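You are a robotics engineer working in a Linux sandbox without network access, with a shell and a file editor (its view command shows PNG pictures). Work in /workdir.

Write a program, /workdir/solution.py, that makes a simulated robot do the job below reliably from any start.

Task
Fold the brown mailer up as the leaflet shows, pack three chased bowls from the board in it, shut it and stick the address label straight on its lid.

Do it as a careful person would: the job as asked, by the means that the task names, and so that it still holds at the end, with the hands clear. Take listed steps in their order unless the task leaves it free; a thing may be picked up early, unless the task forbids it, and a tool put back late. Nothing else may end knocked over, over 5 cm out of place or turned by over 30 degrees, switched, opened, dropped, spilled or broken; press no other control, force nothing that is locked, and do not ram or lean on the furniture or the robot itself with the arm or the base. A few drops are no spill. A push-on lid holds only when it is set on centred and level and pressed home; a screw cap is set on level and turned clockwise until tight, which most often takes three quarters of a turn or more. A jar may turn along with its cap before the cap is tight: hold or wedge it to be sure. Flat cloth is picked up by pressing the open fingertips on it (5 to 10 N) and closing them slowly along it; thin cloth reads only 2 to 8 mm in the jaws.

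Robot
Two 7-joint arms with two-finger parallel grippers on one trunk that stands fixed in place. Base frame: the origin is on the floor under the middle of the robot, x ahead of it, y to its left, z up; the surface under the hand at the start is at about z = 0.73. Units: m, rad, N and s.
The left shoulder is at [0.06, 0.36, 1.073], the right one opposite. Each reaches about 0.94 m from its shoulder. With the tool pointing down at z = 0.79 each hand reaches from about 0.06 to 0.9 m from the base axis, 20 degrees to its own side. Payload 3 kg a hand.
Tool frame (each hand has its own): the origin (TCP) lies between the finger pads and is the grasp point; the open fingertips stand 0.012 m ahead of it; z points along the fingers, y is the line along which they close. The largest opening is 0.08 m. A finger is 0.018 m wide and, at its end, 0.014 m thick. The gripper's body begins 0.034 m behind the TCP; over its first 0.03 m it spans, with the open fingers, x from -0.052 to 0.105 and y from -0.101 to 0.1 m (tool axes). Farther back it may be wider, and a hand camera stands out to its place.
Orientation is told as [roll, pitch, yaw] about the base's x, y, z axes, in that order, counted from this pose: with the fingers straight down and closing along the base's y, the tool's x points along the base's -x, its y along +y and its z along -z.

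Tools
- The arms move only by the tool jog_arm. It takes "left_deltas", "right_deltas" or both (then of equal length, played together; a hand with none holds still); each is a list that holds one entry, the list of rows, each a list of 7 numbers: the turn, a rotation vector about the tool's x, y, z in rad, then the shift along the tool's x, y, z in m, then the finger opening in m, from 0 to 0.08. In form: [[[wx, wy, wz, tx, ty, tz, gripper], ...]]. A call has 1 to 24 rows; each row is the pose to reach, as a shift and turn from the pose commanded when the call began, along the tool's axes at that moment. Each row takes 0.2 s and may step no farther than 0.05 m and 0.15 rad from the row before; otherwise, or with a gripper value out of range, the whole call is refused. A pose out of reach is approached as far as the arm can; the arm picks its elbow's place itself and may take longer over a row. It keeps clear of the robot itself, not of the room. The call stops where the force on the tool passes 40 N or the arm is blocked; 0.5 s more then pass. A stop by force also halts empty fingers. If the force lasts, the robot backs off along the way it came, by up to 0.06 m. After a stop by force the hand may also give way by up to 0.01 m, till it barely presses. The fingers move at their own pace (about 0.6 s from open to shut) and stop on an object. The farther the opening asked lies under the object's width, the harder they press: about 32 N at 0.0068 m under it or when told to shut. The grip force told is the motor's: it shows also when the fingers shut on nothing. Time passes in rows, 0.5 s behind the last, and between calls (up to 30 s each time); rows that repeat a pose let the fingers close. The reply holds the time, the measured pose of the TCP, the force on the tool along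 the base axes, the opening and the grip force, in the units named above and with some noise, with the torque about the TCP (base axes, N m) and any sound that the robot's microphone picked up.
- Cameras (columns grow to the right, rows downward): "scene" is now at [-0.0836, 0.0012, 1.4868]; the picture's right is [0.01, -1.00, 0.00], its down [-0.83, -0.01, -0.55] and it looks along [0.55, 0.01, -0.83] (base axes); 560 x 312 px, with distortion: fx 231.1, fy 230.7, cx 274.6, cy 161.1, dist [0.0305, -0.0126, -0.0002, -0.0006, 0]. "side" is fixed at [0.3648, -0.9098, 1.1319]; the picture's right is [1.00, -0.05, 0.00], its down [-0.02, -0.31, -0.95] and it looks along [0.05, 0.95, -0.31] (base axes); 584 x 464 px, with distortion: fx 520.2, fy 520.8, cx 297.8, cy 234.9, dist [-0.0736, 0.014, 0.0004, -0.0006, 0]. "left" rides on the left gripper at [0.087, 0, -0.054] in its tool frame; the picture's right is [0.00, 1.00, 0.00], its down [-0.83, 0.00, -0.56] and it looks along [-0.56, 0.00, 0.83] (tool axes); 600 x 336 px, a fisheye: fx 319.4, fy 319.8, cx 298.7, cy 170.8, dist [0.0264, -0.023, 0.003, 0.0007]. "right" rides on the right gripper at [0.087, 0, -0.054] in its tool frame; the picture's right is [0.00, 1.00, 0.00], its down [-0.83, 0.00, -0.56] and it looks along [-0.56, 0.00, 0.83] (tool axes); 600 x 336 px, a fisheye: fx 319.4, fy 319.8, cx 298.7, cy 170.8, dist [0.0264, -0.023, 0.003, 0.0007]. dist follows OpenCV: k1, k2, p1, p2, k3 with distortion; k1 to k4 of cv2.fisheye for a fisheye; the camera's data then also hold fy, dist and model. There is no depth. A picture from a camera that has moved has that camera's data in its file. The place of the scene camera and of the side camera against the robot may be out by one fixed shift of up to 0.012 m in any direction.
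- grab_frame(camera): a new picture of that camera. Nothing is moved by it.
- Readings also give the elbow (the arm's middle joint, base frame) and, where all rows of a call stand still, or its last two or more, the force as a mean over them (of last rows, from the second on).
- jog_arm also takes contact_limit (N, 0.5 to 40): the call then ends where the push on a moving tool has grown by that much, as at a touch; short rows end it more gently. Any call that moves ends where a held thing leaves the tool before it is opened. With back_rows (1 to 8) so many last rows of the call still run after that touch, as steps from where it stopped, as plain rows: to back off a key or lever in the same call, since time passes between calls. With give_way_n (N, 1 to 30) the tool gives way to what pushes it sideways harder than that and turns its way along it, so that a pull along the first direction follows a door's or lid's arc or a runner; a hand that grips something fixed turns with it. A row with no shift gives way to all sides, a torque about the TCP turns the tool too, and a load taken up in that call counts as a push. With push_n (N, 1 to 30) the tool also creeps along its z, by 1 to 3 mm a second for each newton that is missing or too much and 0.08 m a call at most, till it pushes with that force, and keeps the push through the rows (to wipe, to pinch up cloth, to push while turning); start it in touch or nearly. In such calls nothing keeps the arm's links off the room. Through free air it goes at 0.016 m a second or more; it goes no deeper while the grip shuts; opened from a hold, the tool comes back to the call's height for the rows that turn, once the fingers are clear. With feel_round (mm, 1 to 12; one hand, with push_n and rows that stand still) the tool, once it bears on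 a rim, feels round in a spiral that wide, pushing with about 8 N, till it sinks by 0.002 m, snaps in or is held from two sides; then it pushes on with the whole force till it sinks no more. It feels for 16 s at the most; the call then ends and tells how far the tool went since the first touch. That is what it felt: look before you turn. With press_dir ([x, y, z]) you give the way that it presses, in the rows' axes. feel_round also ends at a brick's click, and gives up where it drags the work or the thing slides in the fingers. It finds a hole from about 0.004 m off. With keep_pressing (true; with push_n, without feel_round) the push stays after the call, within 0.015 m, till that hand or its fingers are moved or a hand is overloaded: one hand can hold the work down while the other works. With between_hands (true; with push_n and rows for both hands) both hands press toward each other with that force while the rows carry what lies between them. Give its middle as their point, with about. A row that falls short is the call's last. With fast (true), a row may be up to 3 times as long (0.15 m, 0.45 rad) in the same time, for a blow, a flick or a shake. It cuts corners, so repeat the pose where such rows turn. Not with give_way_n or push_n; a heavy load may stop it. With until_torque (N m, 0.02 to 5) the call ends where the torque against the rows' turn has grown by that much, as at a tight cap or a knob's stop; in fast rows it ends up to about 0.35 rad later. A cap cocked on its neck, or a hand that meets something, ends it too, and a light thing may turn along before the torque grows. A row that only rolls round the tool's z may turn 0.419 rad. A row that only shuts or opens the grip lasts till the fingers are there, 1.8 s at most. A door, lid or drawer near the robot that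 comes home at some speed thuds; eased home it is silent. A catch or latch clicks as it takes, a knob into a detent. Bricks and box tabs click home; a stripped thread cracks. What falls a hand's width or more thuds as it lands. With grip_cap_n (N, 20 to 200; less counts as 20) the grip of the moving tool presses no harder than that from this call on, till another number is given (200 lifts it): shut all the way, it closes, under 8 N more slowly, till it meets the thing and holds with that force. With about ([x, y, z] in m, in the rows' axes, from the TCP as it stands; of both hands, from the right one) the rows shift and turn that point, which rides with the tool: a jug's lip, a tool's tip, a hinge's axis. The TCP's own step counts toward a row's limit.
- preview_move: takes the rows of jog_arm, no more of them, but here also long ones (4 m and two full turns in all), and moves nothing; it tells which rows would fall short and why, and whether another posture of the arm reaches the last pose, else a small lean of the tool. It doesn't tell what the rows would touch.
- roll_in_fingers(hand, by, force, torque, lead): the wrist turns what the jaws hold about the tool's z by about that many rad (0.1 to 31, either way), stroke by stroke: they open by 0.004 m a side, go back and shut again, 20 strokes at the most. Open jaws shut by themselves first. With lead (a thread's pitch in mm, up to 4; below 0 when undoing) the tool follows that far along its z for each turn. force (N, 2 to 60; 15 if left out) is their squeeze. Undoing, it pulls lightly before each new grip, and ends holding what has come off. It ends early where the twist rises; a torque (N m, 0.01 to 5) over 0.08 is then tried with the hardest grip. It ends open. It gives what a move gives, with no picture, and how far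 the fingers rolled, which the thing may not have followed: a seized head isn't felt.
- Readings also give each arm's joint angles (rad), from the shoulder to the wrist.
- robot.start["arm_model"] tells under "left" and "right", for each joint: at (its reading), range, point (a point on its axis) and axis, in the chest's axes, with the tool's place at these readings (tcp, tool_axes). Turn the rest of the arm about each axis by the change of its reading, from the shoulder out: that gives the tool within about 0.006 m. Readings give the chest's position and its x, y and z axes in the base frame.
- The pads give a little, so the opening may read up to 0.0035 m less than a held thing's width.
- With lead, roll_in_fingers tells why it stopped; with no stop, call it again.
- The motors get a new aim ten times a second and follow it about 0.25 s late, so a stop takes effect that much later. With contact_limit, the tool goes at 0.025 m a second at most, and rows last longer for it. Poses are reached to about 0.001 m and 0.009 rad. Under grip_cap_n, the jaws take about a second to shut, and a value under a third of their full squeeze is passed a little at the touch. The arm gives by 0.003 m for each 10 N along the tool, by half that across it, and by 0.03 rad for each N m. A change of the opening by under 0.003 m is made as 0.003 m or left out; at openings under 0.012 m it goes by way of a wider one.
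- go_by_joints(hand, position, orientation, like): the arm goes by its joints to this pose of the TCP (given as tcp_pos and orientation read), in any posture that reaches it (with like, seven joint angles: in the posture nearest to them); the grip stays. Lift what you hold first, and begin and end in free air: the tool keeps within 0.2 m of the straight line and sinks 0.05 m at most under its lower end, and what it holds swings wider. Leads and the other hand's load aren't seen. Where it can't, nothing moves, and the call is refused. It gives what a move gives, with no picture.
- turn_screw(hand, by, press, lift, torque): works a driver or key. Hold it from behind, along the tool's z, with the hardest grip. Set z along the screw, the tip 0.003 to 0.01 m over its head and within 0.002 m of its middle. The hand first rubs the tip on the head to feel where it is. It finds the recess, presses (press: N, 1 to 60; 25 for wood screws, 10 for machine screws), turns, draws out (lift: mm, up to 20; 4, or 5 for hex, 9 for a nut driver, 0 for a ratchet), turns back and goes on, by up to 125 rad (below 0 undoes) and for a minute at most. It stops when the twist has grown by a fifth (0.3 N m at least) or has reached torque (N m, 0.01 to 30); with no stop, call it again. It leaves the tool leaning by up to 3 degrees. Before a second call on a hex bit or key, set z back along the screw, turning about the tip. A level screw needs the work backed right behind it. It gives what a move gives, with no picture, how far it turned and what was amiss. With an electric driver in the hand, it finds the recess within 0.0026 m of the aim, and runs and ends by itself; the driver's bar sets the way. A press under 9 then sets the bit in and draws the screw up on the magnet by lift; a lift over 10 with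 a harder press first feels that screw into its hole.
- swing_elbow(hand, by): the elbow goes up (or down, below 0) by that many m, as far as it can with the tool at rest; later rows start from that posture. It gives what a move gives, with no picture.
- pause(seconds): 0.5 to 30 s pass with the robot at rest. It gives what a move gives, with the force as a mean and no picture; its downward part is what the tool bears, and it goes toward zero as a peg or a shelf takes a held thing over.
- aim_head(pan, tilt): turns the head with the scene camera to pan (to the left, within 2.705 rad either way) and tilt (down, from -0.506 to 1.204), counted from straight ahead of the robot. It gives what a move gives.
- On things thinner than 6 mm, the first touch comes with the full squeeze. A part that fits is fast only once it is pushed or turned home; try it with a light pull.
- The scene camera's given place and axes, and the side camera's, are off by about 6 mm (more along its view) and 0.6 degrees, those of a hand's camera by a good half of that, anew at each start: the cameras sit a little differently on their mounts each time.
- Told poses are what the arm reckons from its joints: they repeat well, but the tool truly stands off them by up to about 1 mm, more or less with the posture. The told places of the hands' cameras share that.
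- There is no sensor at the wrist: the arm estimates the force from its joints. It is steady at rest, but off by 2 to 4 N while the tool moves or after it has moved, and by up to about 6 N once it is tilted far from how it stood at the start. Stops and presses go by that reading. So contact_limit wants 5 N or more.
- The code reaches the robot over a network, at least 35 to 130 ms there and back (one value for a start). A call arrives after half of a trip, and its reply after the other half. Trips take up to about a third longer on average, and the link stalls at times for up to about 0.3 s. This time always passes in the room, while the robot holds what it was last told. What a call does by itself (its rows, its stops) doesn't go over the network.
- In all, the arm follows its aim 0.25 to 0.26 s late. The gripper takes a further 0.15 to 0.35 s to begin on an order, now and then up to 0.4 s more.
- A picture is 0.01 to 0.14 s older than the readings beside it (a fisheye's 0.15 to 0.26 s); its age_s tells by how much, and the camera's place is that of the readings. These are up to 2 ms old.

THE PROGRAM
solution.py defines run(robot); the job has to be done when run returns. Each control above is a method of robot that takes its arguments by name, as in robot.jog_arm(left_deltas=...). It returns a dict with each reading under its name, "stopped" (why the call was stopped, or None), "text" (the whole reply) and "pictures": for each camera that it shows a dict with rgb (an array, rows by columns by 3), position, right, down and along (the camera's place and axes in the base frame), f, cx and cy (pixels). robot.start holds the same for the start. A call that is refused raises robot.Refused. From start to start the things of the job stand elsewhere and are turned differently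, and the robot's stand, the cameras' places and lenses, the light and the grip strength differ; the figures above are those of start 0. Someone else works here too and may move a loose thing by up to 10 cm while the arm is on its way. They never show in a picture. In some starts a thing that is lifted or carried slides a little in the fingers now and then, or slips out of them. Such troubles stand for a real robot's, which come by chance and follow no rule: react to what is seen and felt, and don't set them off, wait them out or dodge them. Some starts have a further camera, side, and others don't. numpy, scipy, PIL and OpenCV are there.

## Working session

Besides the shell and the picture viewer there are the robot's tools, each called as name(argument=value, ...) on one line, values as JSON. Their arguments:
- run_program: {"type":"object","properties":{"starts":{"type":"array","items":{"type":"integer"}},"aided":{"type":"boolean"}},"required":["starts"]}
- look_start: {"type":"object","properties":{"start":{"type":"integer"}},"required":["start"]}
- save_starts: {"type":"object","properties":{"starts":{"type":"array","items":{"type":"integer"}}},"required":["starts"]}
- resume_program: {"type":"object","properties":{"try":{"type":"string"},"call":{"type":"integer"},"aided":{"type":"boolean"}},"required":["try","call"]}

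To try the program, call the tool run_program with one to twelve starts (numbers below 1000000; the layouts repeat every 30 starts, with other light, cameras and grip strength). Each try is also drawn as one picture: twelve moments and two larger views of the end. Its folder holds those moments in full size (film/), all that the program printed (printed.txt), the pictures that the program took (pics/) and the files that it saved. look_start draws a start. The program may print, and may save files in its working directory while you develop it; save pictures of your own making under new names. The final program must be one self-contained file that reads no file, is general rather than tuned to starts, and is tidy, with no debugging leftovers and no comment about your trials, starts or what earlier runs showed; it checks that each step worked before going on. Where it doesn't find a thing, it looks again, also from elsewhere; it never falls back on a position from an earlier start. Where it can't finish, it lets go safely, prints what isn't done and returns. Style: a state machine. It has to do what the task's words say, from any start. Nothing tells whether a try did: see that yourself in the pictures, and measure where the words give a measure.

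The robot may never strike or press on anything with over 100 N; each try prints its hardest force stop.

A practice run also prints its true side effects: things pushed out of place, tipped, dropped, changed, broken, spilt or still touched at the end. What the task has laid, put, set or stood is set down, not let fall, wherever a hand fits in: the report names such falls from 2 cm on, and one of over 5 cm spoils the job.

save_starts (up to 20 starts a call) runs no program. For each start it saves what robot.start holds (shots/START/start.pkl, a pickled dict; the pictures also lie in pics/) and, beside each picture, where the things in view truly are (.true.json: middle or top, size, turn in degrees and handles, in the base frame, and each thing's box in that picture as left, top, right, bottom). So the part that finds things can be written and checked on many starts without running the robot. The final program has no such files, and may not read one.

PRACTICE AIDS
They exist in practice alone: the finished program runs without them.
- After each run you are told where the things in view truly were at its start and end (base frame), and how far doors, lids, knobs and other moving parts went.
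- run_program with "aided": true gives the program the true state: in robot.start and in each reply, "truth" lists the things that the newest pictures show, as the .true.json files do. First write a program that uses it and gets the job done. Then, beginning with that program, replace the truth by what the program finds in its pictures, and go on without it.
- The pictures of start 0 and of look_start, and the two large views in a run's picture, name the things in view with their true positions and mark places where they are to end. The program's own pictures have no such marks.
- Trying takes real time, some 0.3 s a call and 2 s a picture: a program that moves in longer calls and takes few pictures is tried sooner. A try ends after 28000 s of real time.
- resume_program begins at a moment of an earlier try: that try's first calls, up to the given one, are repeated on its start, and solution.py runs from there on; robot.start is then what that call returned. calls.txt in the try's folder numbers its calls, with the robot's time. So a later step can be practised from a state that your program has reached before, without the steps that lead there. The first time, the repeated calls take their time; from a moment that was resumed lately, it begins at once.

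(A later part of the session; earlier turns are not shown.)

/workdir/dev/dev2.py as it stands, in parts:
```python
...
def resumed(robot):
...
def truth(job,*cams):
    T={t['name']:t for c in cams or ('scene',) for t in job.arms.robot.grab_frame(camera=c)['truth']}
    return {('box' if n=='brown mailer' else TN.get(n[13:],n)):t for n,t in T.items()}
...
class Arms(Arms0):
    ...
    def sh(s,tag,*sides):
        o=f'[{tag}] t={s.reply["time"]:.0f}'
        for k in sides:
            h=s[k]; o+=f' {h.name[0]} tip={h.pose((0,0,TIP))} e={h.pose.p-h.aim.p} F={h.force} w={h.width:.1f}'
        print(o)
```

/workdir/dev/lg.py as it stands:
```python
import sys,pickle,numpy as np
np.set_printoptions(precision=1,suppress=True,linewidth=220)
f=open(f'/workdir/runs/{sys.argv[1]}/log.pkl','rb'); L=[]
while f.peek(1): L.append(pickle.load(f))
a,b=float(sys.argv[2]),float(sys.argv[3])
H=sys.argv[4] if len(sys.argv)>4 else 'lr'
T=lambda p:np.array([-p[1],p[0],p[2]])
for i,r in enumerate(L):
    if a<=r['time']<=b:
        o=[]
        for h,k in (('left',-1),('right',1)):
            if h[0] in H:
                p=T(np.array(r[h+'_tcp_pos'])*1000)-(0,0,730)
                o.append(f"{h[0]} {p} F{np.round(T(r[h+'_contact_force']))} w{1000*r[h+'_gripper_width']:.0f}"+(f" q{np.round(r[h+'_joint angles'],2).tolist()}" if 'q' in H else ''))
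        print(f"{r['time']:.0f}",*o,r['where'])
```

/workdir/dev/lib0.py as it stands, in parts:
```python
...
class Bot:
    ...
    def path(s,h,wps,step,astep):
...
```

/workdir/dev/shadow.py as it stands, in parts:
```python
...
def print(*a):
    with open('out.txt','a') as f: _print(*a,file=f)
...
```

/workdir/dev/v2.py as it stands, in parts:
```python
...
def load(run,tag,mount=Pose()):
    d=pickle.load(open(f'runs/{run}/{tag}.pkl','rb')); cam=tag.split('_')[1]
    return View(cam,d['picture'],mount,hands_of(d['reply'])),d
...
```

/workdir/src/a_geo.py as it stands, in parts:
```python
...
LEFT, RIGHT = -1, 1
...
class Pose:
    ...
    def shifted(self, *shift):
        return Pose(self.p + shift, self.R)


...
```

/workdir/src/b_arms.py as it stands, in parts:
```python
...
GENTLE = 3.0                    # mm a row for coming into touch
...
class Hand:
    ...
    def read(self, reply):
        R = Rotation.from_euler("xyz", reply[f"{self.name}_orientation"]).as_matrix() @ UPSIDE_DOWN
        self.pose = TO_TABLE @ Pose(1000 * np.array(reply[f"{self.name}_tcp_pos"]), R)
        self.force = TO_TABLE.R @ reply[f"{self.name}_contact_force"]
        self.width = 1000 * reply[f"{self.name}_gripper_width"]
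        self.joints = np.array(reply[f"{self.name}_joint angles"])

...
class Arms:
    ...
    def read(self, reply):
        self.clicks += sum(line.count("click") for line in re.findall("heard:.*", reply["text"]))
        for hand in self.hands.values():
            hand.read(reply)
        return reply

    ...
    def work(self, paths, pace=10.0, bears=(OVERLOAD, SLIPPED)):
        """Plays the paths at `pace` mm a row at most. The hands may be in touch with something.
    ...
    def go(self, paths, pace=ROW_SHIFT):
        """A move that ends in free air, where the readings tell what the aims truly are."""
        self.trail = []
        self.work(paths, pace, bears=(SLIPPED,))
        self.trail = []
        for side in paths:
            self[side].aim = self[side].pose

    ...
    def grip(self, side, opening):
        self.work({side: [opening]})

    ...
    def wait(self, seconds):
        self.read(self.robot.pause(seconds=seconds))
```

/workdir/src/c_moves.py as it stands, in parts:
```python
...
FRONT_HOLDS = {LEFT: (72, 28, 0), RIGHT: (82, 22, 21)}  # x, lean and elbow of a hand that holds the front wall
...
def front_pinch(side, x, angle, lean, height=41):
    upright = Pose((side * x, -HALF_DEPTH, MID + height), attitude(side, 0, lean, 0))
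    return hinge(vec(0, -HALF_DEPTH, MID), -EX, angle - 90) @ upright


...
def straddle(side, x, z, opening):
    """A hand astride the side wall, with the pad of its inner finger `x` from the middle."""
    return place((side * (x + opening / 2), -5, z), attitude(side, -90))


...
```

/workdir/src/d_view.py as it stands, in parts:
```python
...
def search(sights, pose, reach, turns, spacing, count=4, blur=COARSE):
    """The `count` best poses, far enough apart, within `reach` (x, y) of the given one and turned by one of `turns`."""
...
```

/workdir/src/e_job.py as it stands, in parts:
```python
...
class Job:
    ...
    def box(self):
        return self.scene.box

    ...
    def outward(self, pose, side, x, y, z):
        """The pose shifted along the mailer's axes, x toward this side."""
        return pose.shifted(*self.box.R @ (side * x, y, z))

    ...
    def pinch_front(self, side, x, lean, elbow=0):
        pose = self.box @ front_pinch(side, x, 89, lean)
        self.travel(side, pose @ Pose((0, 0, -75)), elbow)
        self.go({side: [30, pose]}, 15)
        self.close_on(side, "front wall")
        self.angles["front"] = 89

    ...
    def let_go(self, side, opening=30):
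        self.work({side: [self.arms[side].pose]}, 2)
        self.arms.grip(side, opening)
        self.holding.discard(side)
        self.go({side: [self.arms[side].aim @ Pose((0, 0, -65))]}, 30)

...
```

```bash
cd /workdir; cat dev/res; cat dev/mk3; ls dev; cat dev/shadow*.py 2>/dev/null | head -150
```

```text
#!/usr/bin/env python3
"""res RUN TIME extra.py|first[:last] -> builds solution.py to resume at the last call up to TIME"""
import sys,pickle,glob,os,subprocess,numpy as np,re
os.chdir('/workdir'); RUN,T=sys.argv[1],float(sys.argv[2])
f=open(f'runs/{RUN}/log.pkl','rb'); L=[]
while f.peek(1): L.append(pickle.load(f))
i=max(i for i,r in enumerate(L) if r['time']<=T+0.5); r=L[i]
nxt=L[min(i+1,len(L)-1)]
S=nxt.get('job') if len(sys.argv)>4 else r.get('job')
P=lambda p:(np.array(p[0]).tolist(),np.array(p[1]).tolist())
if not S:
    exec(open('dev/dry0.py').read()); n=int(RUN.split('start')[1])%30; fk_=Fake(n,0,False); TT={t['name']:t for t in fk_.start['truth']}
    D=[pickle.load(open(p,'rb')) for p in sorted(glob.glob(f'runs/{RUN}/p*.pkl'))]; k=max(k for k,d in enumerate(D) if d['reply']['time']<=T+0.5); d=D[k]
    out=open(f'runs/{RUN}/out.txt').read(); m=[m for m in re.finditer(r'<\d+ t(\d+)> M=(\S+),(\S+),(\S+)',out) if float(m[1])<=T+1][-1]
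    Q=lambda p:(p.p.tolist(),p.R.tolist())
    S=dict(box=Q(flat(*map(float,m.groups()[1:]))),angles={a:float(b) for a,b in d['expected'][2].items()},edge=float(re.search(r'edge (\d+)',out)[1]),board=Q(flat(*tpose(TT['board']).p[:2],yaw_of(tpose(TT['board'])),10)),label=Q(tpose(TT['address label'])),
      loose=[(tpose(t).p+(0,0,11)).tolist() for t in fk_.start['truth'] if 'bowl' in t['name']],packed=[],mounts={c:P(next(e['mount'] for e in D[7:] if c in e['picture'].get('camera',c) and e['picture']['f']==fk_.start['pictures'][c]['f'])) if 0 else P(pickle.load(open(sorted(glob.glob(f'runs/{RUN}/p*_{c}.pkl'))[4],'rb'))['mount']) for c in('left','right')},redness={a:float(b) for a,b in d['redness'].items()},holding=[],latched=[])
S['aim']={k:P(a) for k,a in nxt['aim'].items()}
calls=[l.split() for l in open(f'runs/{RUN}/calls.txt')]; call=max(int(c[0]) for c in calls if c[0].isdigit() and float(c[1])<=r['time']+0.06)
x=sys.argv[3]
subprocess.run(['dev/mk3']+[x]*x.endswith('.py'))
with open('solution.py','a') as f:
    f.write(f'\nSTATE={S!r}\n')
    if not x.endswith('.py'): f.write(f'def run(robot): go_on(resumed(robot),{x.replace(":",",")})\n')
print("try",RUN,'call',call,'t',r['time'],r['where'])
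#!/bin/bash
cd /workdir; cat src/a_geo.py src/b_arms.py src/c_moves.py src/d_layout.py src/d_view.py src/d_scene.py dev/dev2.py dev/shadow.py src/e_job.py $(for f in "$@"; do echo dev/$f; done) > solution.py; python3 -c "import ast;ast.parse(open('solution.py').read())"
c1.py
c2.py
c3.py
chk.py
dev.py
dev2.py
dq.py
dry.py
dry0.py
dry2.py
dry3.py
dryscene.py
e1.py
e10.py
e11.py
e12.py
e13.py
e14.py
e15.py
e16.py
e17.py
e18.py
e19.py
e2.py
e20.py
e3.py
e4.py
e5.py
e6.py
e7.py
e8.py
e9.py
e_job_old.py
ed.py
edges.py
fake.py
final
k2.py
kin.py
lg.py
lib0.py
mk
mk2
mk3
o
o1.py
o2.py
o3.py
opt.py
opt_ear.py
r1.py
r2.py
res
scan.py
shadow.py
show.py
stage.py
steps.py
t1.py
t2.py
t3.py
t4.py
t5.py
t6.py
truth.py
upto.py
v0.py
v1.py
v10.py
v2.py
v3.py
v4.py
v5.py
v6.py
v7.py
v8.py
v9.py
x1.py
x2.py
x3.py
x4.py
x5.py
x6.py
x7.py
x8.py
x9.py

# ---- dev: vision with the truth beside it
_print=print
def print(*a):
    with open('out.txt','a') as f: _print(*a,file=f)
def tpose(t):
    p=TO_TABLE(1000*np.array(t['centre'])); return flat(p[0],p[1],t.get('yaw',-90)+90,p[2])
def err(a,b):
    d=b.inverse()@a; return f'{d.p[0]:.0f},{d.p[1]:.0f},{yaw_of(d):.0f}'
def abbr(k): return ''.join(w[0] for w in k.split()).upper()
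class Scene(Scene):
    n=0; truth={}; bowls=[]
    def view(s,c):
        g=s.arms.robot.grab_frame(camera=c); s.n+=1
        for t in g.get('truth') or []: s.truth[t['name']]=(s.arms.reply['time'],t)
        s.bowls=[tpose(t).p for t in g.get('truth') or [] if 'bowl' in t['name']] or s.bowls
        pickle.dump({'picture':g['pictures'][c],'truth':g.get('truth'),'reply':{k:v for k,v in s.arms.reply.items() if k not in('pictures','truth')},'expected':(s.box.p,s.box.R,dict(s.angles)),'mount':(s.mounts[c].p,s.mounts[c].R),'redness':s.card_redness,'where':where()},open(f'p{s.n:02d}_{c}.pkl','wb'))
        return View(c,g['pictures'][c],s.mounts[c],s.arms.hands.values())
    def fresh(s,name):
        t,x=s.truth.get(name,(-9,None)); return x if t==s.arms.reply['time'] else None
    def take_stock(s,*a):
        try: super().take_stock(*a)
        finally: print('   stock',f'M={s.box.p[:2]} y{yaw_of(s.box):.0f} edge',s.edge and round(s.edge),*[f'{n[-6:]} e{err(p,tpose(s.truth[n][1]))}' for n,p in (('brown mailer',s.box),('board',s.board),('address label',s.label)) if p and n in s.truth],*[s.mounts[c].p for c in HAND.values()])
    def follow(s,views,creases):
        old=s.box; super().follow(views,creases); names=[n for c in creases for n in (c[:1] if isinstance(c,tuple) else (c,))]
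        T={TN[k[13:]]:s.fresh(k)['now'] for k in s.truth if k.startswith('brown mailer ') and s.fresh(k) and 'now' in s.fresh(k)}; M=s.fresh('brown mailer')
        print(f'   <{s.n} t{s.arms.reply["time"]:.0f}> M={s.box.p[0]:.0f},{s.box.p[1]:.0f},{yaw_of(s.box):.0f} d={err(s.box,old)}',f'e={err(s.box,tpose(M))}' if M else '',f'q{clearness(s.sights(views,s.angles),s.box):.1f}',
              *[f'{abbr(k)}={s.angles[k]:.0f}'+(f'({T[k]:.0f})' if k in T else '') for k in s.angles if k in names or abs(T.get(k,s.angles[k])-s.angles[k])>6])
    def find_loose_bowls(s,v):
        super().find_loose_bowls(v); print(f'   <{s.n}> loose',*[f'{b[0]:.0f},{b[1]:.0f}'+(f'(e{min(np.linalg.norm((b-t)[:2]) for t in s.bowls):.0f})' if s.bowls else '') for b in s.loose])
    def find_packed_bowls(s,v):
        super().find_packed_bowls(v); print('   packed',*[f'{b[0]:.0f},{b[1]:.0f}' for b in s.packed])
    def find_label(s,views,near,reach):
        p=super().find_label(views,near,reach); t=s.fresh('address label')
        print(f'   <{s.n}> label',p and err(p,near),p and t and f"e={p.p-tpose(t).p} y{yaw_of(p)-yaw_of(tpose(t)):.0f} t{t['tilt']}"); return p
```

```bash
cd /workdir; cat dev/dev2.py; cat dev/ed.py; cat dev/final; python3 dev/lg.py 086_start9 456 515 l; python3 dev/lg.py 086_start21 386 425 l
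```

```text
# ---- dev helpers
import pickle
np.set_printoptions(precision=1,suppress=True,linewidth=200)
def short(n): return ''.join(w[0] for w in n[13:].split()).upper() if 'lid'!=n[13:] else 'LID'
TN={'front wall':'front','back wall':'back','lid':'lid','tuck flap':'tuck'}
for _s in HAND.values():
    TN.update({f'{_s} front ear':f'{_s} front ear',f'{_s} back ear':f'{_s} back ear',f'{_s} outer wall':f'{_s} outer',f'{_s} wall top':f'{_s} top',f'{_s} inner wall':f'{_s} inner',f'{_s} lid wing':f'{_s} wing'})
PRESET={}; LOG=[]
def reach(side,T):
    d=T.inverse()((side*360,60,343))+(0,0,207); return np.hypot(np.hypot(d[0],d[1])-88,d[2])
START=[None]
def fk(h,q,S=None):
    S=S or START[0]
    m=S['arm_model'][h]; R=np.eye(3); t=np.array(S['chest position'],float); P=[];A=[]
    for p,a,q0,qq in zip(m['point'],m['axis'],m['at'],q):
        p=np.array(p);a=np.array(a)/np.linalg.norm(a); P.append(R@p+t); A.append(R@a)
        r=Rotation.from_rotvec(a*(qq-q0)).as_matrix(); t=t+R@(p-r@p); R=R@r
    return np.array(P),np.array(A),R@np.array(m['tcp'])+t,R@np.array(m['tool_axes']).T
def caps(h,q):
    P,A,tcp,R=fk(h,q); W=P[5]; f=-A[4] if A[4]@(W-P[3])<0 else A[4]; n=A[5]*(-1 if h=='left' else 1); z=R[:,2]
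    c7=tcp-0.207*z
    return {'fork':(W+.085*n,W+.085*n-.13*f,.043),'fore':(W-.26*f,W-.17*f+.03*n,.055),'l6':(W-.01*n,W+.04*n,.048),'l6b':(W,c7,.045),'l7':(c7-.04*z,c7+.09*z,.045),'body':(tcp-.07*z-.075*R[:,1],tcp-.07*z+.075*R[:,1],.03),'elbow':(P[3]-.06*A[3],P[3]+.06*A[3],.06)}
def segd(a,b,c,d):
    s=np.linspace(0,1,12)[:,None]; p=a+s*(b-a); u=d-c; t=np.clip((p-c)@u/(u@u),0,1)[:,None]; return np.linalg.norm(p-c-t*u,axis=1).min()
def gap(ql,qr):
    L,R=caps('left',ql),caps('right',qr)
    return min((round(1000*(segd(a,b,c,d)-r-s)),i,j) for i,(a,b,r) in L.items() for j,(c,d,s) in R.items())
DRY=False
import sys
def where():
    f=sys._getframe(); o=[]
    while f:
        if isinstance(f.f_locals.get('self'),Job) and f.f_code.co_name not in('run','<lambda>','carry_out'): o.append(f'{f.f_code.co_name}:{f.f_lineno-f.f_code.co_firstlineno}'); job=f.f_locals['self']
        f=f.f_back
    return '<'.join(o[:2])
def snapshot():
    f=sys._getframe()
    while f:
        j=f.f_locals.get('self')
        if isinstance(j,Job) and hasattr(j,'labelled'):
            s=j.scene; P=lambda p:p and (p.p.tolist(),p.R.tolist())
            return dict(box=P(s.box),angles={k:float(v) for k,v in s.angles.items()},edge=s.edge and float(s.edge),board=P(s.board),label=P(s.label),loose=[b.tolist() for b in s.loose],packed=[b.tolist() for b in s.packed],mounts={c:P(m) for c,m in s.mounts.items()},redness={c:float(v) for c,v in s.card_redness.items()},holding=list(j.holding),berth=P(j.berth),latched=list(j.latched))
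        f=f.f_back
def resumed(robot):
    job=Job(robot); s=job.scene; S=STATE; P=lambda p:Pose(p[0],np.array(p[1]))
    s.box=P(S['box']); s.angles.update(S['angles']); s.edge=S['edge']; s.board=P(S['board']); s.set_label(P(S['label'])); s.loose=[np.array(b) for b in S['loose']]; s.packed=[np.array(b) for b in S['packed']]
    s.mounts.update({c:P(m) for c,m in S['mounts'].items()}); s.card_redness=S['redness']; job.holding=set(S['holding']); job.berth=P(S.get('berth') or S['box']); job.latched=set(S['latched'])
    for k,h in job.arms.hands.items():
        if robot.start[h.name+'_finger_force']>5: h.opening=0.0
        h.grips=k in job.holding
        a=P(S['aim'][k])
        if np.linalg.norm(a.p-h.pose.p)<15: h.aim=a
    return job
def go_on(job,first,last=99):
    S=job.states()[first:last]; job.states=lambda:S; job.run()
def truth(job,*cams):
    T={t['name']:t for c in cams or ('scene',) for t in job.arms.robot.grab_frame(camera=c)['truth']}
    return {('box' if n=='brown mailer' else TN.get(n[13:],n)):t for n,t in T.items()}
Arms0=Arms
class Arms(Arms0):
    def __init__(s,robot):
        START[0]=robot.start; s.reply=robot.start; super().__init__(robot)
    def read(s,r):
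        super().read(r); s.reply=r
        if DRY: return r
        LOG.append({**{k:v for k,v in r.items() if k not in ('pictures','truth')},'where':where(),'aim':{k:(s[k].aim.p,s[k].aim.R) for k in HAND},'job':snapshot()}); pickle.dump(LOG[-1],open('log.pkl','ab'))
        g=gap(r['left_joint angles'],r['right_joint angles'])
        if g[0]<15: print('   gap',g,f"t={r['time']:.0f}",where())
        for l in s.reply['text'].split('\n'):
            if l and not l.startswith(('time','left_','right_','chest','head','left joints allow','right joints allow','stops so far')): print('   !!',l[:130],f"t={r['time']:.0f}",where())
        return r
    def sh(s,tag,*sides):
        o=f'[{tag}] t={s.reply["time"]:.0f}'
        for k in sides:
            h=s[k]; o+=f' {h.name[0]} tip={h.pose((0,0,TIP))} e={h.pose.p-h.aim.p} F={h.force} w={h.width:.1f}'
        print(o)
def sub(p,a,b,n=1):
    s=open(p).read(); assert s.count(a)==n,(p,a,s.count(a)); open(p,'w').write(s.replace(a,b))
def between(p,a,b,new):
    s=open(p).read(); i=s.index(a); j=s.index(b,i); open(p,'w').write(s[:i]+new+s[j:])
G='src/a_geo.py'; A='src/b_arms.py'; M='src/c_moves.py'; L='src/d_layout.py'; V='src/d_view.py'; S='src/d_scene.py'; J='src/e_job.py'
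#!/bin/bash
cd /workdir; cat src/a_geo.py src/b_arms.py src/c_moves.py src/d_layout.py src/d_view.py src/d_scene.py src/e_job.py > solution.py; python3 -c "import ast;ast.parse(open('solution.py').read())"
458 l [-233.9  521.5  133.3] F[-1. -1.  1.] w0 roll_side:20<fold_side:10
460 l [-234.4  521.2   63.9] F[-1.  0.  1.] w56 roll_side:21<fold_side:10
465 l [-117.   521.6   97.1] F[-5.  1.  2.] w56 roll_side:22<fold_side:10
467 l [-99.6 522.1  67.6] F[-2.  0.  4.] w56 roll_side:22<fold_side:10
470 l [-99.8 522.   67.5] F[-0.  1.  4.] w57 roll_side:23<fold_side:10
474 l [-83.9 521.9  25.4] F[1. 0. 2.] w43 roll_side:24<fold_side:10
475 l [-89.9 522.3  24.7] F[1. 1. 2.] w30 roll_side:26<fold_side:10
476 l [-90.  522.3  24.7] F[1. 1. 2.] w30 roll_side:27<fold_side:10
477 l [-94.8 522.6  25.4] F[3. 0. 1.] w23 roll_side:26<fold_side:10
478 l [-95.1 522.5  25.4] F[ 3. -0.  1.] w23 roll_side:27<fold_side:10
480 l [-99.4 522.5  26.3] F[-1. -2.  5.] w14 roll_side:26<fold_side:10
481 l [-99.4 522.6  26.3] F[-0. -2.  4.] w14 roll_side:27<fold_side:10
483 l [-99.4 523.3  23.4] F[-2. -4. 21.] w14 roll_side:28<fold_side:10
484 l [-99.7 523.4  23.4] F[-1. -5. 20.] w14 roll_side:29<fold_side:10
485 l [-99.8 523.5  23.4] F[-2. -5. 20.] w13 roll_side:30<fold_side:10
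488 l [-100.6  521.8   24.3] F[0. 1. 1.] w9 roll_side:31<fold_side:10
490 l [-100.4  522.1   25.2] F[-0. -0.  2.] w26 roll_side:32<fold_side:10
492 l [-101.1  521.8   83.6] F[-0.  0.  1.] w26 roll_side:34<fold_side:10
493 l [-100.1  522.6   79.8] F[-1.  1.  1.] w0 roll_side:35<fold_side:10
494 l [-100.1  522.7   79.8] F[-1.  1.  1.] w0 roll_side:36<fold_side:10
496 l [-99.8 522.4  68.8] F[-2. -1.  4.] w0 roll_side:37<fold_side:10
497 l [-98.7 522.2  67. ] F[-4. -9. 27.] w0 roll_side:38<fold_side:10
499 l [-98.4 522.3  67. ] F[-3. -9. 26.] w0 roll_side:39<fold_side:10
500 l [-99.3 522.4  68.5] F[-1. -0.  3.] w0 roll_side:40<fold_side:10
502 l [-100.2  522.3  111.3] F[-0.  0. -0.] w0 roll_side:41<fold_side:10
503 l [-99.9 522.5 111.1] F[-1.  0.  0.] w0 let_go:1<fold_side:17
504 l [-99.9 522.6 111.2] F[-0.  0.  0.] w0 let_go:2<fold_side:17
506 l [-99.9 522.4 111.2] F[-0.  0.  1.] w0 let_go:4<fold_side:17
507 l [-100.   522.4  112. ] F[-1.  0.  1.] w0 fold_side:18<succeeds:2
509 l [-99.9 522.5 112. ] F[-1.  0.  1.] w0 rest:2<look:3
511 l [-99.8 522.5 112. ] F[-1.  1.  2.] w0 rest:2<look:3
513 l [-160.5  417.7  246.5] F[-1.  0.  1.] w0 rest:2<look:3
514 l [-160.5  417.8  246.6] F[-1.  0.  1.] w0 look:4<succeeds:2
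386 l [-288.8  579.9  132.7] F[ 0. -1. -0.] w0 roll_side:20<fold_side:10
388 l [-288.3  579.2   63.9] F[-1. -0. -1.] w56 roll_side:21<fold_side:10
393 l [-171.4  578.    97.2] F[-5. -1.  1.] w55 roll_side:22<fold_side:10
395 l [-153.6  578.4   67.5] F[-2. -1.  4.] w55 roll_side:22<fold_side:10
398 l [-153.6  578.4   67.4] F[-1. -0.  4.] w56 roll_side:23<fold_side:10
401 l [-138.1  578.3   25.1] F[ 2. -1.  3.] w43 roll_side:24<fold_side:10
402 l [-143.6  578.3   24.4] F[ 3. -1.  0.] w30 roll_side:26<fold_side:10
403 l [-143.9  578.3   24.5] F[ 3. -2.  0.] w30 roll_side:27<fold_side:10
404 l [-148.3  578.7   24.9] F[ 4. -0. -1.] w24 roll_side:26<fold_side:10
405 l [-148.5  578.6   25. ] F[ 4. -1. -1.] w23 roll_side:27<fold_side:10
406 l [-152.7  578.9   26.3] F[ 5. -2.  3.] w14 roll_side:26<fold_side:10
407 l [-153.   578.5   26.4] F[ 5. -1.  1.] w14 roll_side:27<fold_side:10
408 l [-152.8  579.6   23.6] F[ 3. -8. 22.] w14 roll_side:28<fold_side:10
410 l [-153.1  579.6   23.6] F[ 3. -8. 22.] w13 roll_side:29<fold_side:10
411 l [-153.2  579.7   23.6] F[ 2. -8. 22.] w13 roll_side:30<fold_side:10
413 l [-154.7  578.7   24.4] F[ 0. -0.  0.] w9 roll_side:31<fold_side:10
414 l [-154.6  578.6   24.9] F[ 0. -0.  0.] w26 roll_side:32<fold_side:10
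415 l [-155.2  577.5   84.1] F[-1.  0. -1.] w26 roll_side:34<fold_side:10
417 l [-153.4  579.2   79.5] F[-2.  0. -0.] w0 roll_side:35<fold_side:10
418 l [-153.4  579.1   79.6] F[-2.  0. -0.] w0 roll_side:36<fold_side:10
419 l [-154.1  578.9   69.5] F[0. 2. 4.] w0 roll_side:37<fold_side:10
421 l [-153.1  578.9   67.1] F[-2. -7. 27.] w0 roll_side:38<fold_side:10
422 l [-152.4  578.9   67.2] F[-1. -6. 27.] w0 roll_side:39<fold_side:10
424 l [-154.1  578.2   68.7] F[2. 0. 4.] w0 roll_side:40<fold_side:10
425 l [-154.8  577.7  111.7] F[ 1. -2. -1.] w0 roll_side:41<fold_side:10
```

```bash
cd /workdir; cat > dev/x10.py <<'EOF'
def run(robot):
    job=resumed(robot); side=LEFT; A=job.arms
    def astride(x,z,o): return job.box @ straddle(side,x,z,o)
    def tell(tag):
        A.sh(tag,side); T=truth(job,'scene','left')
        print('     ',[T.get(k,{}).get('now') for k in ('left outer','left top','left inner','front','back','left front ear','left back ear')],'clicks',A.clicks)
    A[side].opening=20
    tell('start')
    job.work({side:[12,astride(93,16,12)]},GENTLE); job.wait(0.5); tell('12')
    job.work({side:[astride(95,16,9)]},GENTLE)
    A.grip(side,0); job.wait(0.5); tell('shut')
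    for z in (14,12,10,8,6):
        job.work({side:[astride(95,z,9)]},2,bears=()); tell(f'z{z}')
    A.grip(side,26); tell('open')
    job.go({side:[astride(95,80,9)]},20); tell('up')
EOF
dev/res 086_start20 402 x10.py
```

```text
try 086_start20 call 208 t 401.6 roll_side:27<fold_side:10
```

resume_program(try="086_start20", call=208, aided=true)

```text
start 20: the program ran to its end; ended at 416 s after 32 calls; force stops 0; side effects: parcel flap is still touched; picture: runs/087_start20/film.png
truly, at the start (base frame, m): brown mailer middle [0.408, 0.052, 0.731], turned -116.0 degrees; chased bowl middle [0.545, 0.368, 0.751], turned -92.0 degrees; brown mailer inside top [0.412, 0.05, 0.733], turned -116.0 degrees; chased bowl middle [0.45, 0.372, 0.751], turned -92.0 degrees; chased bowl middle [0.355, 0.376, 0.751], turned -92.0 degrees; address label middle [0.451, -0.298, 0.805], turned -70.0 degrees; brown mailer right back ear middle [0.428, -0.098, 0.731], turned to 0.0 degrees (shut 90.0, open 0.0); brown mailer right outer wall middle [0.351, -0.065, 0.731], turned to -0.0 degrees (shut 90.0, open 0.0); brown mailer right wall top middle [0.338, -0.092, 0.731], turned to 0.0 degrees (shut 90.0, open 0.0); brown mailer back wall middle [0.485, 0.014, 0.731], turned to -0.0 degrees (shut 90.0, open 0.0); brown mailer right inner wall middle [0.325, -0.118, 0.731], turned to 0.0 degrees (shut 90.0, open 0.0); board middle [0.45, 0.372, 0.735], turned -92.0 degrees; brown mailer right front ear middle [0.277, -0.024, 0.731], turned to -0.0 degrees (shut 90.0, open 0.0); brown mailer right lid wing middle [0.513, -0.124, 0.731], turned to 0.0 degrees (shut 90.0, open 0.0); brown mailer front wall middle [0.332, 0.089, 0.731], turned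 to 0.0 degrees (shut 90.0, open 0.0); brown mailer lid middle [0.56, -0.023, 0.731], turned to -0.0 degrees (shut 90.0, open 0.0)
truly, at the end (base frame, m): brown mailer middle [0.501, 0.024, 0.732], turned -90.0 degrees; chased bowl middle [0.545, 0.368, 0.751], turned -92.0 degrees; brown mailer inside top [0.505, 0.024, 0.733], turned -90.0 degrees; chased bowl middle [0.45, 0.372, 0.751], turned -92.0 degrees; chased bowl middle [0.355, 0.376, 0.751], turned -92.0 degrees; address label middle [0.451, -0.298, 0.805], turned -70.0 degrees; brown mailer tuck flap middle [0.551, 0.024, 0.922], turned to -0.3 degrees (shut 90.0, open 0.0); brown mailer left inner wall middle [0.501, 0.132, 0.784], turned to 63.4 degrees (shut 90.0, open 0.0); brown mailer left wall top middle [0.501, 0.159, 0.777], turned to 55.4 degrees (shut 90.0, open 0.0); brown mailer left lid wing middle [0.555, 0.135, 0.843], turned to -0.7 degrees (shut 90.0, open 0.0); brown mailer left front ear middle [0.467, 0.126, 0.758], turned to 84.4 degrees (shut 90.0, open 0.0); brown mailer left outer wall middle [0.501, 0.144, 0.752], turned to 51.7 degrees (shut 90.0, open 0.0); brown mailer left back ear middle [0.534, 0.125, 0.756], turned to 88.0 degrees (shut 90.0, open 0.0); brown mailer lid middle [0.555, 0.024, 0.842], turned to 2.1 degrees (shut 90.0, open 0.0); brown mailer right lid wing middle [0.556, -0.087, 0.843], turned to -0.7 degrees (shut 90.0, open 0.0); brown mailer front wall middle [0.441, 0.024, 0.758], turned to 86.9 degrees (shut 90.0, open 0.0)
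truly, parts that move: brown mailer right back ear turns from 90 (shut) to 0 (open) degrees: 0 at the start, -34.6 to 0.4 on the way, -10.1 at the end; brown mailer right outer wall turns from 90 (shut) to 0 (open) degrees: -0 at the start, -0 to 0.4 on the way, 0.1 at the end; brown mailer right wall top turns from 90 (shut) to 0 (open) degrees: 0 at the start, 0 to 0 on the way, 0 at the end; brown mailer back wall turns from 90 (shut) to 0 (open) degrees: -0 at the start, -0 to 150 on the way, 91.4 at the end; brown mailer right inner wall turns from 90 (shut) to 0 (open) degrees: 0 at the start, 0 to 0 on the way, 0 at the end; brown mailer right front ear turns from 90 (shut) to 0 (open) degrees: -0 at the start, -49.9 to -0 on the way, -25.4 at the end; brown mailer right lid wing turns from 90 (shut) to 0 (open) degrees: 0 at the start, -0.7 to 0.6 on the way, -0.7 at the end; brown mailer front wall turns from 90 (shut) to 0 (open) degrees: 0 at the start, 0 to 153.8 on the way, 86.9 at the end
```

```bash
cd /workdir; dev/o 087_start20 200
```

```text
[start] t=402 l tip=[-116.8  494.5   13.4] e=[1.4 0.  0.4] F=[ 2.3 -0.  -0.3] w=23.8
      [88.9, 93.6, 67.4, 87.5, 91.4, 89.4, 89.5] clicks 0
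[12] t=404 l tip=[-122.1  494.2   15.6] e=[ 0.1 -0.2 -0.4] F=[ 0.3 -1.5 -1.5] w=15.1
      [89.4, 73.0, 98.8, 87.5, 91.4, 89.5, 89.5] clicks 0
[shut] t=408 l tip=[-123.4  494.    15.7] e=[-0.6 -0.4 -0.3] F=[-3.7 -0.8 -1.2] w=9.2
      [90.0, 70.0, 110.1, 86.9, None, 89.6, 89.6] clicks 0
[z14] t=409 l tip=[-123.4  493.9   15.5] e=[-0.6 -0.5  1.5] F=[-4.3 -0.8  2. ] w=9.2
      [90.0, 70.0, 110.1, 86.9, None, 89.6, 89.6] clicks 0
[z12] t=410 l tip=[-123.5  493.8   14.9] e=[-0.7 -0.7  2.9] F=[-5.1 -4.6  6.8] w=9.2
      [90.0, 70.0, 110.1, 86.9, None, 89.6, 89.6] clicks 0
[z10] t=410 l tip=[-123.5  493.8   14.9] e=[-0.7 -0.7  4.9] F=[-5.9 -5.7 12.9] w=9.2
      [90.0, 70.0, 110.1, 86.9, None, 89.6, 89.6] clicks 0
[z8] t=411 l tip=[-123.4  493.8   14.9] e=[-0.6 -0.7  6.9] F=[-7.  -7.5 18.2] w=9.2
      [90.0, 70.0, 110.1, 86.9, None, 89.6, 89.6] clicks 0
[z6] t=412 l tip=[-123.4  493.8   14.9] e=[-0.6 -0.7  8.9] F=[-8.2 -9.3 23.3] w=9.2
      [90.0, 70.0, 110.1, 86.9, None, 89.6, 89.6] clicks 0
[open] t=414 l tip=[-123.1  493.6   15.1] e=[-0.3 -0.9  9.1] F=[ 1.4 -0.7  1. ] w=26.4
      [88.9, 70.5, 97.4, 86.9, None, 89.4, 89.5] clicks 0
[up] t=416 l tip=[-123.2  493.4   79.8] e=[0. 0. 0.] F=[ 0.5 -3.6 -0.2] w=26.2
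      [51.7, 55.4, 63.4, 86.9, None, 84.4, 88.0] clicks 0
```

```bash
cd /workdir; cat > dev/tr.py <<'EOF'
import sys,pickle,glob,re
def angles(run):
    for p in sorted(glob.glob(f'/workdir/runs/{run}/p*.pkl')):
        d=pickle.load(open(p,'rb'))
        yield p.split('/')[-1][:-4],d['reply']['time'],d['where'],{t['name'][13:]:t['now'] for t in d['truth'] or [] if t['name'].startswith('brown mailer ') and 'now' in t}
if __name__=='__main__':
    run,a,b=sys.argv[1],float(sys.argv[2]),float(sys.argv[3])
    for n,t,w,T in angles(run):
        if a<=t<=b: print(n,round(t),w,' '.join(''.join(x[0] for x in k.split()).upper()+f'={v}' for k,v in T.items() if abs(v)>3))
EOF
python3 - <<'EOF'
import sys,re; sys.path.insert(0,'/workdir/dev')
from tr import angles
import glob,os
for run in sorted(glob.glob('/workdir/runs/08[0-6]_*')):
    run=os.path.basename(run)
    if not os.path.exists(f'/workdir/runs/{run}/out.txt'): continue
    out=open(f'/workdir/runs/{run}/out.txt').read()
    m=re.search(r'roll the left side in, attempt 1(.*?)\n(fold|roll|Not)',out,re.S)
    if not m: continue
    ts=[int(x) for x in re.findall(r'<\d+ t(\d+)>',m[1])]
    ck=re.findall(r'click.*',m[1])
    o=[]
    for n,t,w,T in angles(run):
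        if ts and ts[0]-8<=t<=ts[-1]+1: o.append(f"{t:.0f}:F{T.get('front wall','-')}/B{T.get('back wall','-')}")
    print(run,*o,ck and ck[0][12:40])
EOF
```

```text
082_start14 400:F88.3/B78.8 406:F88.3/B78.8 417:F88.3/B89.7 474:F-/B- 474:F-/B-  t=454 roll_side:37<fold_sid
082_start27 355:F89.0/B77.6 361:F89.2/B77.6 373:F89.2/B89.4 413:F-/B- 413:F-/B- []
082_start7 477:F88.7/B78.1 483:F88.4/B78.1 495:F88.4/B90.0 528:F-/B- 528:F-/B- []
082_start9 355:F88.9/B78.1 361:F88.4/B78.2 373:F88.4/B90.1 412:F-/B- 412:F-/B- []
086_start0 380:F89.0/B77.7 387:F88.8/B77.7 400:F88.8/B90.1 453:F-/B- 453:F-/B-  t=436 roll_side:37<fold_sid
086_start15 397:F88.9/B78.6 404:F89.1/B78.6 416:F89.1/B90.5 473:F-/B- 473:F-/B- []
086_start2 354:F88.7/B76.6 360:F88.8/B76.6 372:F88.8/B89.8 430:F-/B- 430:F-/B-  t=412 roll_side:37<fold_sid
086_start20 362:F88.6/B78.4 368:F88.3/B78.5 380:F88.3/B90.8 435:F-/B- 435:F-/B- []
086_start21 366:F89.0/B79.3 372:F89.0/B79.2 384:F88.9/B90.0 435:F-/B- 435:F-/B- []
086_start22 352:F89.0/B77.6 358:F88.9/B77.6 369:F88.9/B90.7 425:F-/B- 425:F-/B-  t=396 roll_side:28<fold_sid
086_start27 366:F88.8/B77.5 372:F88.9/B77.5 385:F88.9/B89.9 441:F-/B- 441:F-/B-  t=421 roll_side:37<fold_sid
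086_start5 369:F88.9/B78.4 375:F89.1/B78.4 387:F89.1/B90.2 445:F-/B- 445:F-/B-  t=427 roll_side:38<fold_sid
086_start7 353:F88.8/B77.4 360:F88.7/B77.4 372:F88.7/B90.3 427:F-/B- 427:F-/B- []
086_start8 351:F88.7/B77.4 357:F88.4/B77.4 369:F88.4/B90.1 423:F-/B- 423:F-/B- []
086_start9 437:F89.3/B78.0 444:F89.5/B78.0 456:F89.5/B90.2 514:F-/B- 514:F-/B- []
```

```bash
cd /workdir; cat > dev/x10.py <<'EOF'
def run(robot):
    job=resumed(robot); side=LEFT; A=job.arms
    def astride(x,z,o): return job.box @ straddle(side,x,z,o)
    def tell(tag):
        A.sh(tag,side); T=truth(job,'scene','left')
        print('     ',[T.get(k,{}).get('now') for k in ('left outer','left top','left inner','front','back','left front ear','left back ear')],'clicks',A.clicks)
    A[side].opening=20
    for z in (10,8,6):
        job.work({side:[20,astride(90,z,20)]},GENTLE); job.wait(0.5); tell(f'z{z}')
        A.grip(side,0); job.wait(0.5); tell('shut')
        if A.clicks: break
        job.work({side:[astride(95,z-5,10)]},2); tell('down')
        if A.clicks: break
    A.grip(side,26); tell('open')
    job.go({side:[astride(95,80,9)]},20); tell('up')
EOF
dev/res 086_start20 402 x10.py
```

```text
try 086_start20 call 208 t 401.6 roll_side:27<fold_side:10
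```

resume_program(try="086_start20", call=208, aided=true)

```text
start 20: the program ran to its end; ended at 426 s after 41 calls; force stops 1, the hardest at 50 N; side effects: parcel flap is still touched; picture: runs/088_start20/film.png
truly, at the start (base frame, m): brown mailer middle [0.408, 0.052, 0.731], turned -116.0 degrees; chased bowl middle [0.545, 0.368, 0.751], turned -92.0 degrees; brown mailer inside top [0.412, 0.05, 0.733], turned -116.0 degrees; chased bowl middle [0.45, 0.372, 0.751], turned -92.0 degrees; chased bowl middle [0.355, 0.376, 0.751], turned -92.0 degrees; address label middle [0.451, -0.298, 0.805], turned -70.0 degrees; brown mailer right back ear middle [0.428, -0.098, 0.731], turned to 0.0 degrees (shut 90.0, open 0.0); brown mailer right outer wall middle [0.351, -0.065, 0.731], turned to -0.0 degrees (shut 90.0, open 0.0); brown mailer right wall top middle [0.338, -0.092, 0.731], turned to 0.0 degrees (shut 90.0, open 0.0); brown mailer back wall middle [0.485, 0.014, 0.731], turned to -0.0 degrees (shut 90.0, open 0.0); brown mailer right inner wall middle [0.325, -0.118, 0.731], turned to 0.0 degrees (shut 90.0, open 0.0); board middle [0.45, 0.372, 0.735], turned -92.0 degrees; brown mailer right front ear middle [0.277, -0.024, 0.731], turned to -0.0 degrees (shut 90.0, open 0.0); brown mailer right lid wing middle [0.513, -0.124, 0.731], turned to 0.0 degrees (shut 90.0, open 0.0); brown mailer front wall middle [0.332, 0.089, 0.731], turned to 0.0 degrees (shut 90.0, open 0.0); brown mailer lid middle [0.56, -0.023, 0.731], turned to -0.0 degrees (shut 90.0, open 0.0)
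truly, at the end (base frame, m): brown mailer middle [0.504, 0.023, 0.732], turned -89.0 degrees; chased bowl middle [0.545, 0.368, 0.751], turned -92.0 degrees; brown mailer inside top [0.508, 0.023, 0.733], turned -89.0 degrees; chased bowl middle [0.45, 0.372, 0.751], turned -92.0 degrees; chased bowl middle [0.355, 0.376, 0.751], turned -92.0 degrees; address label middle [0.451, -0.298, 0.805], turned -70.0 degrees; brown mailer tuck flap middle [0.55, 0.023, 0.922], turned to -1.9 degrees (shut 90.0, open 0.0); brown mailer left wall top middle [0.503, 0.123, 0.786], turned to 69.5 degrees (shut 90.0, open 0.0); brown mailer left inner wall middle [0.503, 0.119, 0.761], turned to 108.9 degrees (shut 90.0, open 0.0); brown mailer left outer wall middle [0.503, 0.126, 0.758], turned to 89.8 degrees (shut 90.0, open 0.0); brown mailer left lid wing middle [0.555, 0.135, 0.843], turned to -0.7 degrees (shut 90.0, open 0.0); brown mailer left front ear middle [0.469, 0.123, 0.758], turned to 89.5 degrees (shut 90.0, open 0.0); brown mailer lid middle [0.556, 0.024, 0.842], turned to 3.6 degrees (shut 90.0, open 0.0); brown mailer right lid wing middle [0.558, -0.088, 0.843], turned to -0.7 degrees (shut 90.0, open 0.0); brown mailer front wall middle [0.444, 0.022, 0.758], turned to 86.6 degrees (shut 90.0, open 0.0); brown mailer back wall middle [0.562, 0.024, 0.758], turned to 91.6 degrees (shut 90.0, open 0.0)
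truly, parts that move: brown mailer right back ear turns from 90 (shut) to 0 (open) degrees: 0 at the start, 0 to 0 on the way, 0 at the end; brown mailer right outer wall turns from 90 (shut) to 0 (open) degrees: -0 at the start, -0 to -0 on the way, -0 at the end; brown mailer right wall top turns from 90 (shut) to 0 (open) degrees: 0 at the start, 0 to 0 on the way, 0 at the end; brown mailer back wall turns from 90 (shut) to 0 (open) degrees: -0 at the start, -0 to 91.6 on the way, 91.6 at the end; brown mailer right inner wall turns from 90 (shut) to 0 (open) degrees: 0 at the start, 0 to 0 on the way, 0 at the end; brown mailer right front ear turns from 90 (shut) to 0 (open) degrees: -0 at the start, -0 to -0 on the way, -0 at the end; brown mailer right lid wing turns from 90 (shut) to 0 (open) degrees: 0 at the start, -0.7 to 0 on the way, -0.7 at the end; brown mailer front wall turns from 90 (shut) to 0 (open) degrees: 0 at the start, 0 to 87.5 on the way, 86.6 at the end
```

```bash
cd /workdir; dev/o 088_start20 200
```

```text
[z10] t=404 l tip=[-118.8  495.1   13.3] e=[4.3 0.7 3.3] F=[9.4 0.2 5.1] w=22.8
      [88.8, 90.4, 72.2, 87.5, 91.4, 89.4, None] clicks 0
[shut] t=407 l tip=[-124.6  494.8   13.9] e=[-1.3  0.3  3.9] F=[-5.1 -0.6  9.7] w=9.2
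      [90.0, 70.1, 110.0, 86.6, 91.4, 89.6, None] clicks 0
[down] t=408 l tip=[-124.5  494.9   13.9] e=[-1.3  0.4  8.9] F=[-6.  -3.7 19.7] w=9.4
      [90.0, 70.5, 109.6, 86.6, 91.5, 89.6, None] clicks 0
   !! stopped in row 1 (left hand): the force on the tool passed its limit at 50 N 
[z8] t=413 l tip=[-123.2  495.4   11.7] e=[0.1 0.9 3.7] F=[ 1.6 -3.   8.3] w=20.7
      [89.1, 74.8, 96.1, 86.6, 91.4, 89.4, None] clicks 0
[shut] t=415 l tip=[-123.5  496.1   12.1] e=[-0.2  1.6  4.1] F=[-0.9 -2.6  9. ] w=9.2
      [90.0, 69.4, 110.7, 86.6, 91.6, 89.6, None] clicks 0
[down] t=416 l tip=[-123.5  496.2   12.1] e=[-0.2  1.7  9.1] F=[-4.4 -6.2 20.9] w=9.2
      [90.0, 69.4, 110.6, 86.6, 91.6, 89.6, None] clicks 0
[z6] t=419 l tip=[-123.4  496.2   11.9] e=[-0.2  1.7  5.9] F=[-2.3 -1.3 12.5] w=20.2
      [89.7, 71.3, 107.5, 86.6, 91.6, 89.5, None] clicks 0
[shut] t=421 l tip=[-123.5  496.2   11.8] e=[-0.2  1.7  5.8] F=[-3.3 -1.7 12.4] w=9.4
      [89.9, 71.3, 108.8, 86.6, 91.6, 89.5, None] clicks 0
[down] t=422 l tip=[-123.5  496.3   11.8] e=[-0.2  1.8 10.8] F=[-5.4 -7.2 24.4] w=9.4
      [89.9, 71.2, 109.0, 86.6, 91.6, 89.6, None] clicks 0
[open] t=424 l tip=[-123.8  497.    12.3] e=[-0.5  2.5 11.3] F=[ 1.6 -1.2  0.1] w=26.4
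      [89.8, 69.5, 109.0, 86.6, 91.6, 89.5, None] clicks 0
[up] t=426 l tip=[-123.6  494.4   79.8] e=[0. 0. 0.] F=[-1.7 -1.  -0.7] w=26.4
      [89.8, 69.5, 108.9, 86.6, 91.6, 89.5, None] clicks 0
```

```bash
cd /workdir; cat > dev/x10.py <<'EOF'
def run(robot):
    job=resumed(robot); side=LEFT; A=job.arms
    def astride(x,z,o): return job.box @ straddle(side,x,z,o)
    def tell(tag):
        A.sh(tag,side); T=truth(job,'scene','left','right')
        print('     ',[T.get(k,{}).get('now') for k in ('left outer','left top','left inner','front','back','left front ear','left back ear')],'clicks',A.clicks)
    A[side].opening=20
    job.work({side:[12,astride(93,13,12)]},GENTLE); job.wait(0.5)
    A.grip(side,0); job.wait(0.5); job.work({side:[astride(95,7,9)]},2); tell('shut')
    job.let_go(RIGHT); job.go({RIGHT:[job.outward(A[RIGHT].aim,RIGHT,0,-50,0)]}); tell('lid free')
    job.pinch_front(RIGHT,*FRONT_HOLDS[RIGHT]); tell('front held')
    for a in (90,91,92,93,95):
        job.work({RIGHT:[job.box@front_pinch(RIGHT,82,a,22).shifted(0,0,-3)]},2); tell(f'a{a}')
        A.grip(side,16); A.grip(side,0); tell('again')
        if A.clicks: break
EOF
dev/res 086_start20 402 x10.py
```

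```text
try 086_start20 call 208 t 401.6 roll_side:27<fold_side:10
```

resume_program(try="086_start20", call=208, aided=true)

```text
start 20: the program crashed; ended at 415 s after 16 calls; force stops 1, the hardest at 105 N; side effects: parcel left side is still touched; parcel left inner is still touched; parcel flap is still touched; picture: runs/089_start20/film.png
truly, at the start (base frame, m): brown mailer middle [0.408, 0.052, 0.731], turned -116.0 degrees; chased bowl middle [0.545, 0.368, 0.751], turned -92.0 degrees; brown mailer inside top [0.412, 0.05, 0.733], turned -116.0 degrees; chased bowl middle [0.45, 0.372, 0.751], turned -92.0 degrees; chased bowl middle [0.355, 0.376, 0.751], turned -92.0 degrees; address label middle [0.451, -0.298, 0.805], turned -70.0 degrees; brown mailer right back ear middle [0.428, -0.098, 0.731], turned to 0.0 degrees (shut 90.0, open 0.0); brown mailer right outer wall middle [0.351, -0.065, 0.731], turned to -0.0 degrees (shut 90.0, open 0.0); brown mailer right wall top middle [0.338, -0.092, 0.731], turned to 0.0 degrees (shut 90.0, open 0.0); brown mailer back wall middle [0.485, 0.014, 0.731], turned to -0.0 degrees (shut 90.0, open 0.0); brown mailer right inner wall middle [0.325, -0.118, 0.731], turned to 0.0 degrees (shut 90.0, open 0.0); board middle [0.45, 0.372, 0.735], turned -92.0 degrees; brown mailer right front ear middle [0.277, -0.024, 0.731], turned to -0.0 degrees (shut 90.0, open 0.0); brown mailer right lid wing middle [0.513, -0.124, 0.731], turned to 0.0 degrees (shut 90.0, open 0.0); brown mailer front wall middle [0.332, 0.089, 0.731], turned to 0.0 degrees (shut 90.0, open 0.0); brown mailer lid middle [0.56, -0.023, 0.731], turned to -0.0 degrees (shut 90.0, open 0.0)
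truly, at the end (base frame, m): brown mailer middle [0.502, 0.023, 0.732], turned -90.0 degrees; chased bowl middle [0.545, 0.368, 0.751], turned -92.0 degrees; brown mailer inside top [0.506, 0.023, 0.733], turned -90.0 degrees; chased bowl middle [0.45, 0.372, 0.751], turned -92.0 degrees; chased bowl middle [0.355, 0.376, 0.751], turned -92.0 degrees; address label middle [0.451, -0.298, 0.805], turned -70.0 degrees; brown mailer left outer wall middle [0.502, 0.126, 0.758], turned to 89.8 degrees (shut 90.0, open 0.0); brown mailer left inner wall middle [0.502, 0.12, 0.76], turned to 105.4 degrees (shut 90.0, open 0.0); brown mailer left front ear middle [0.467, 0.122, 0.758], turned to 89.5 degrees (shut 90.0, open 0.0); brown mailer left wall top middle [0.502, 0.123, 0.785], turned to 74.8 degrees (shut 90.0, open 0.0); brown mailer left lid wing middle [0.557, 0.134, 0.844], turned to -0.7 degrees (shut 90.0, open 0.0); brown mailer tuck flap middle [0.554, 0.023, 0.922], turned to -0.4 degrees (shut 90.0, open 0.0); brown mailer front wall middle [0.442, 0.022, 0.758], turned to 86.8 degrees (shut 90.0, open 0.0); brown mailer right lid wing middle [0.559, -0.088, 0.844], turned to -0.7 degrees (shut 90.0, open 0.0); brown mailer back wall middle [0.561, 0.023, 0.758], turned to 91.4 degrees (shut 90.0, open 0.0); brown mailer lid middle [0.558, 0.023, 0.842], turned to 1.2 degrees (shut 90.0, open 0.0)
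truly, parts that move: brown mailer right back ear turns from 90 (shut) to 0 (open) degrees: 0 at the start, 0 to 0 on the way, 0 at the end; brown mailer right outer wall turns from 90 (shut) to 0 (open) degrees: -0 at the start, -0 to -0 on the way, -0 at the end; brown mailer right wall top turns from 90 (shut) to 0 (open) degrees: 0 at the start, 0 to 0 on the way, 0 at the end; brown mailer back wall turns from 90 (shut) to 0 (open) degrees: -0 at the start, -0 to 91.5 on the way, 91.4 at the end; brown mailer right inner wall turns from 90 (shut) to 0 (open) degrees: 0 at the start, 0 to 0 on the way, 0 at the end; brown mailer right front ear turns from 90 (shut) to 0 (open) degrees: -0 at the start, -0 to -0 on the way, -0 at the end; brown mailer right lid wing turns from 90 (shut) to 0 (open) degrees: 0 at the start, -0.7 to 0 on the way, -0.7 at the end; brown mailer front wall turns from 90 (shut) to 0 (open) degrees: 0 at the start, 0 to 87.5 on the way, 86.8 at the end
Traceback (most recent call last):
  File "solution.py", line 1966, in run
    job.pinch_front(RIGHT,*FRONT_HOLDS[RIGHT]); tell('front held')
    ~~~~~~~~~~~~~~~^^^^^^^^^^^^^^^^^^^^^^^^^^^
  File "solution.py", line 1402, in pinch_front
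    self.travel(side, pose @ Pose((0, 0, -75)), elbow)
    ~~~~~~~~~~~^^^^^^^^^^^^^^^^^^^^^^^^^^^^^^^^^^^^^^^
  File "solution.py", line 407, in travel
    if np.abs(posture - self[side].joints).max() < 0.03 or not self.swing(side, posture):
                                                               ~~~~~~~~~~^^^^^^^^^^^^^^^
  File "solution.py", line 425, in swing
    raise Failed(reply["stopped"])
<run_path>.Failed: stopped (right hand): the force on the tool passed its limit at 105 N (the readings are from after the stop); the commanded pose is now the measured one
```

```bash
cd /workdir; dev/o 089_start20 200
```

```text
[shut] t=408 l tip=[-123.1  494.6   14.4] e=[-0.3  0.1  7.4] F=[-6.1 -6.4 17.9] w=9.4
      [90.1, 71.1, 109.0, 86.8, 91.5, 89.6, None] clicks 0
[lid free] t=413 l tip=[-122.8  494.8   14.1] e=[0.  0.3 7.1] F=[-5.5 -5.2 16.5] w=9.4
      [90.2, 72.8, 107.3, 86.8, 91.4, 89.7, None] clicks 0
   !! stopped (right hand): the force on the tool passed its limit at 105 N 
```

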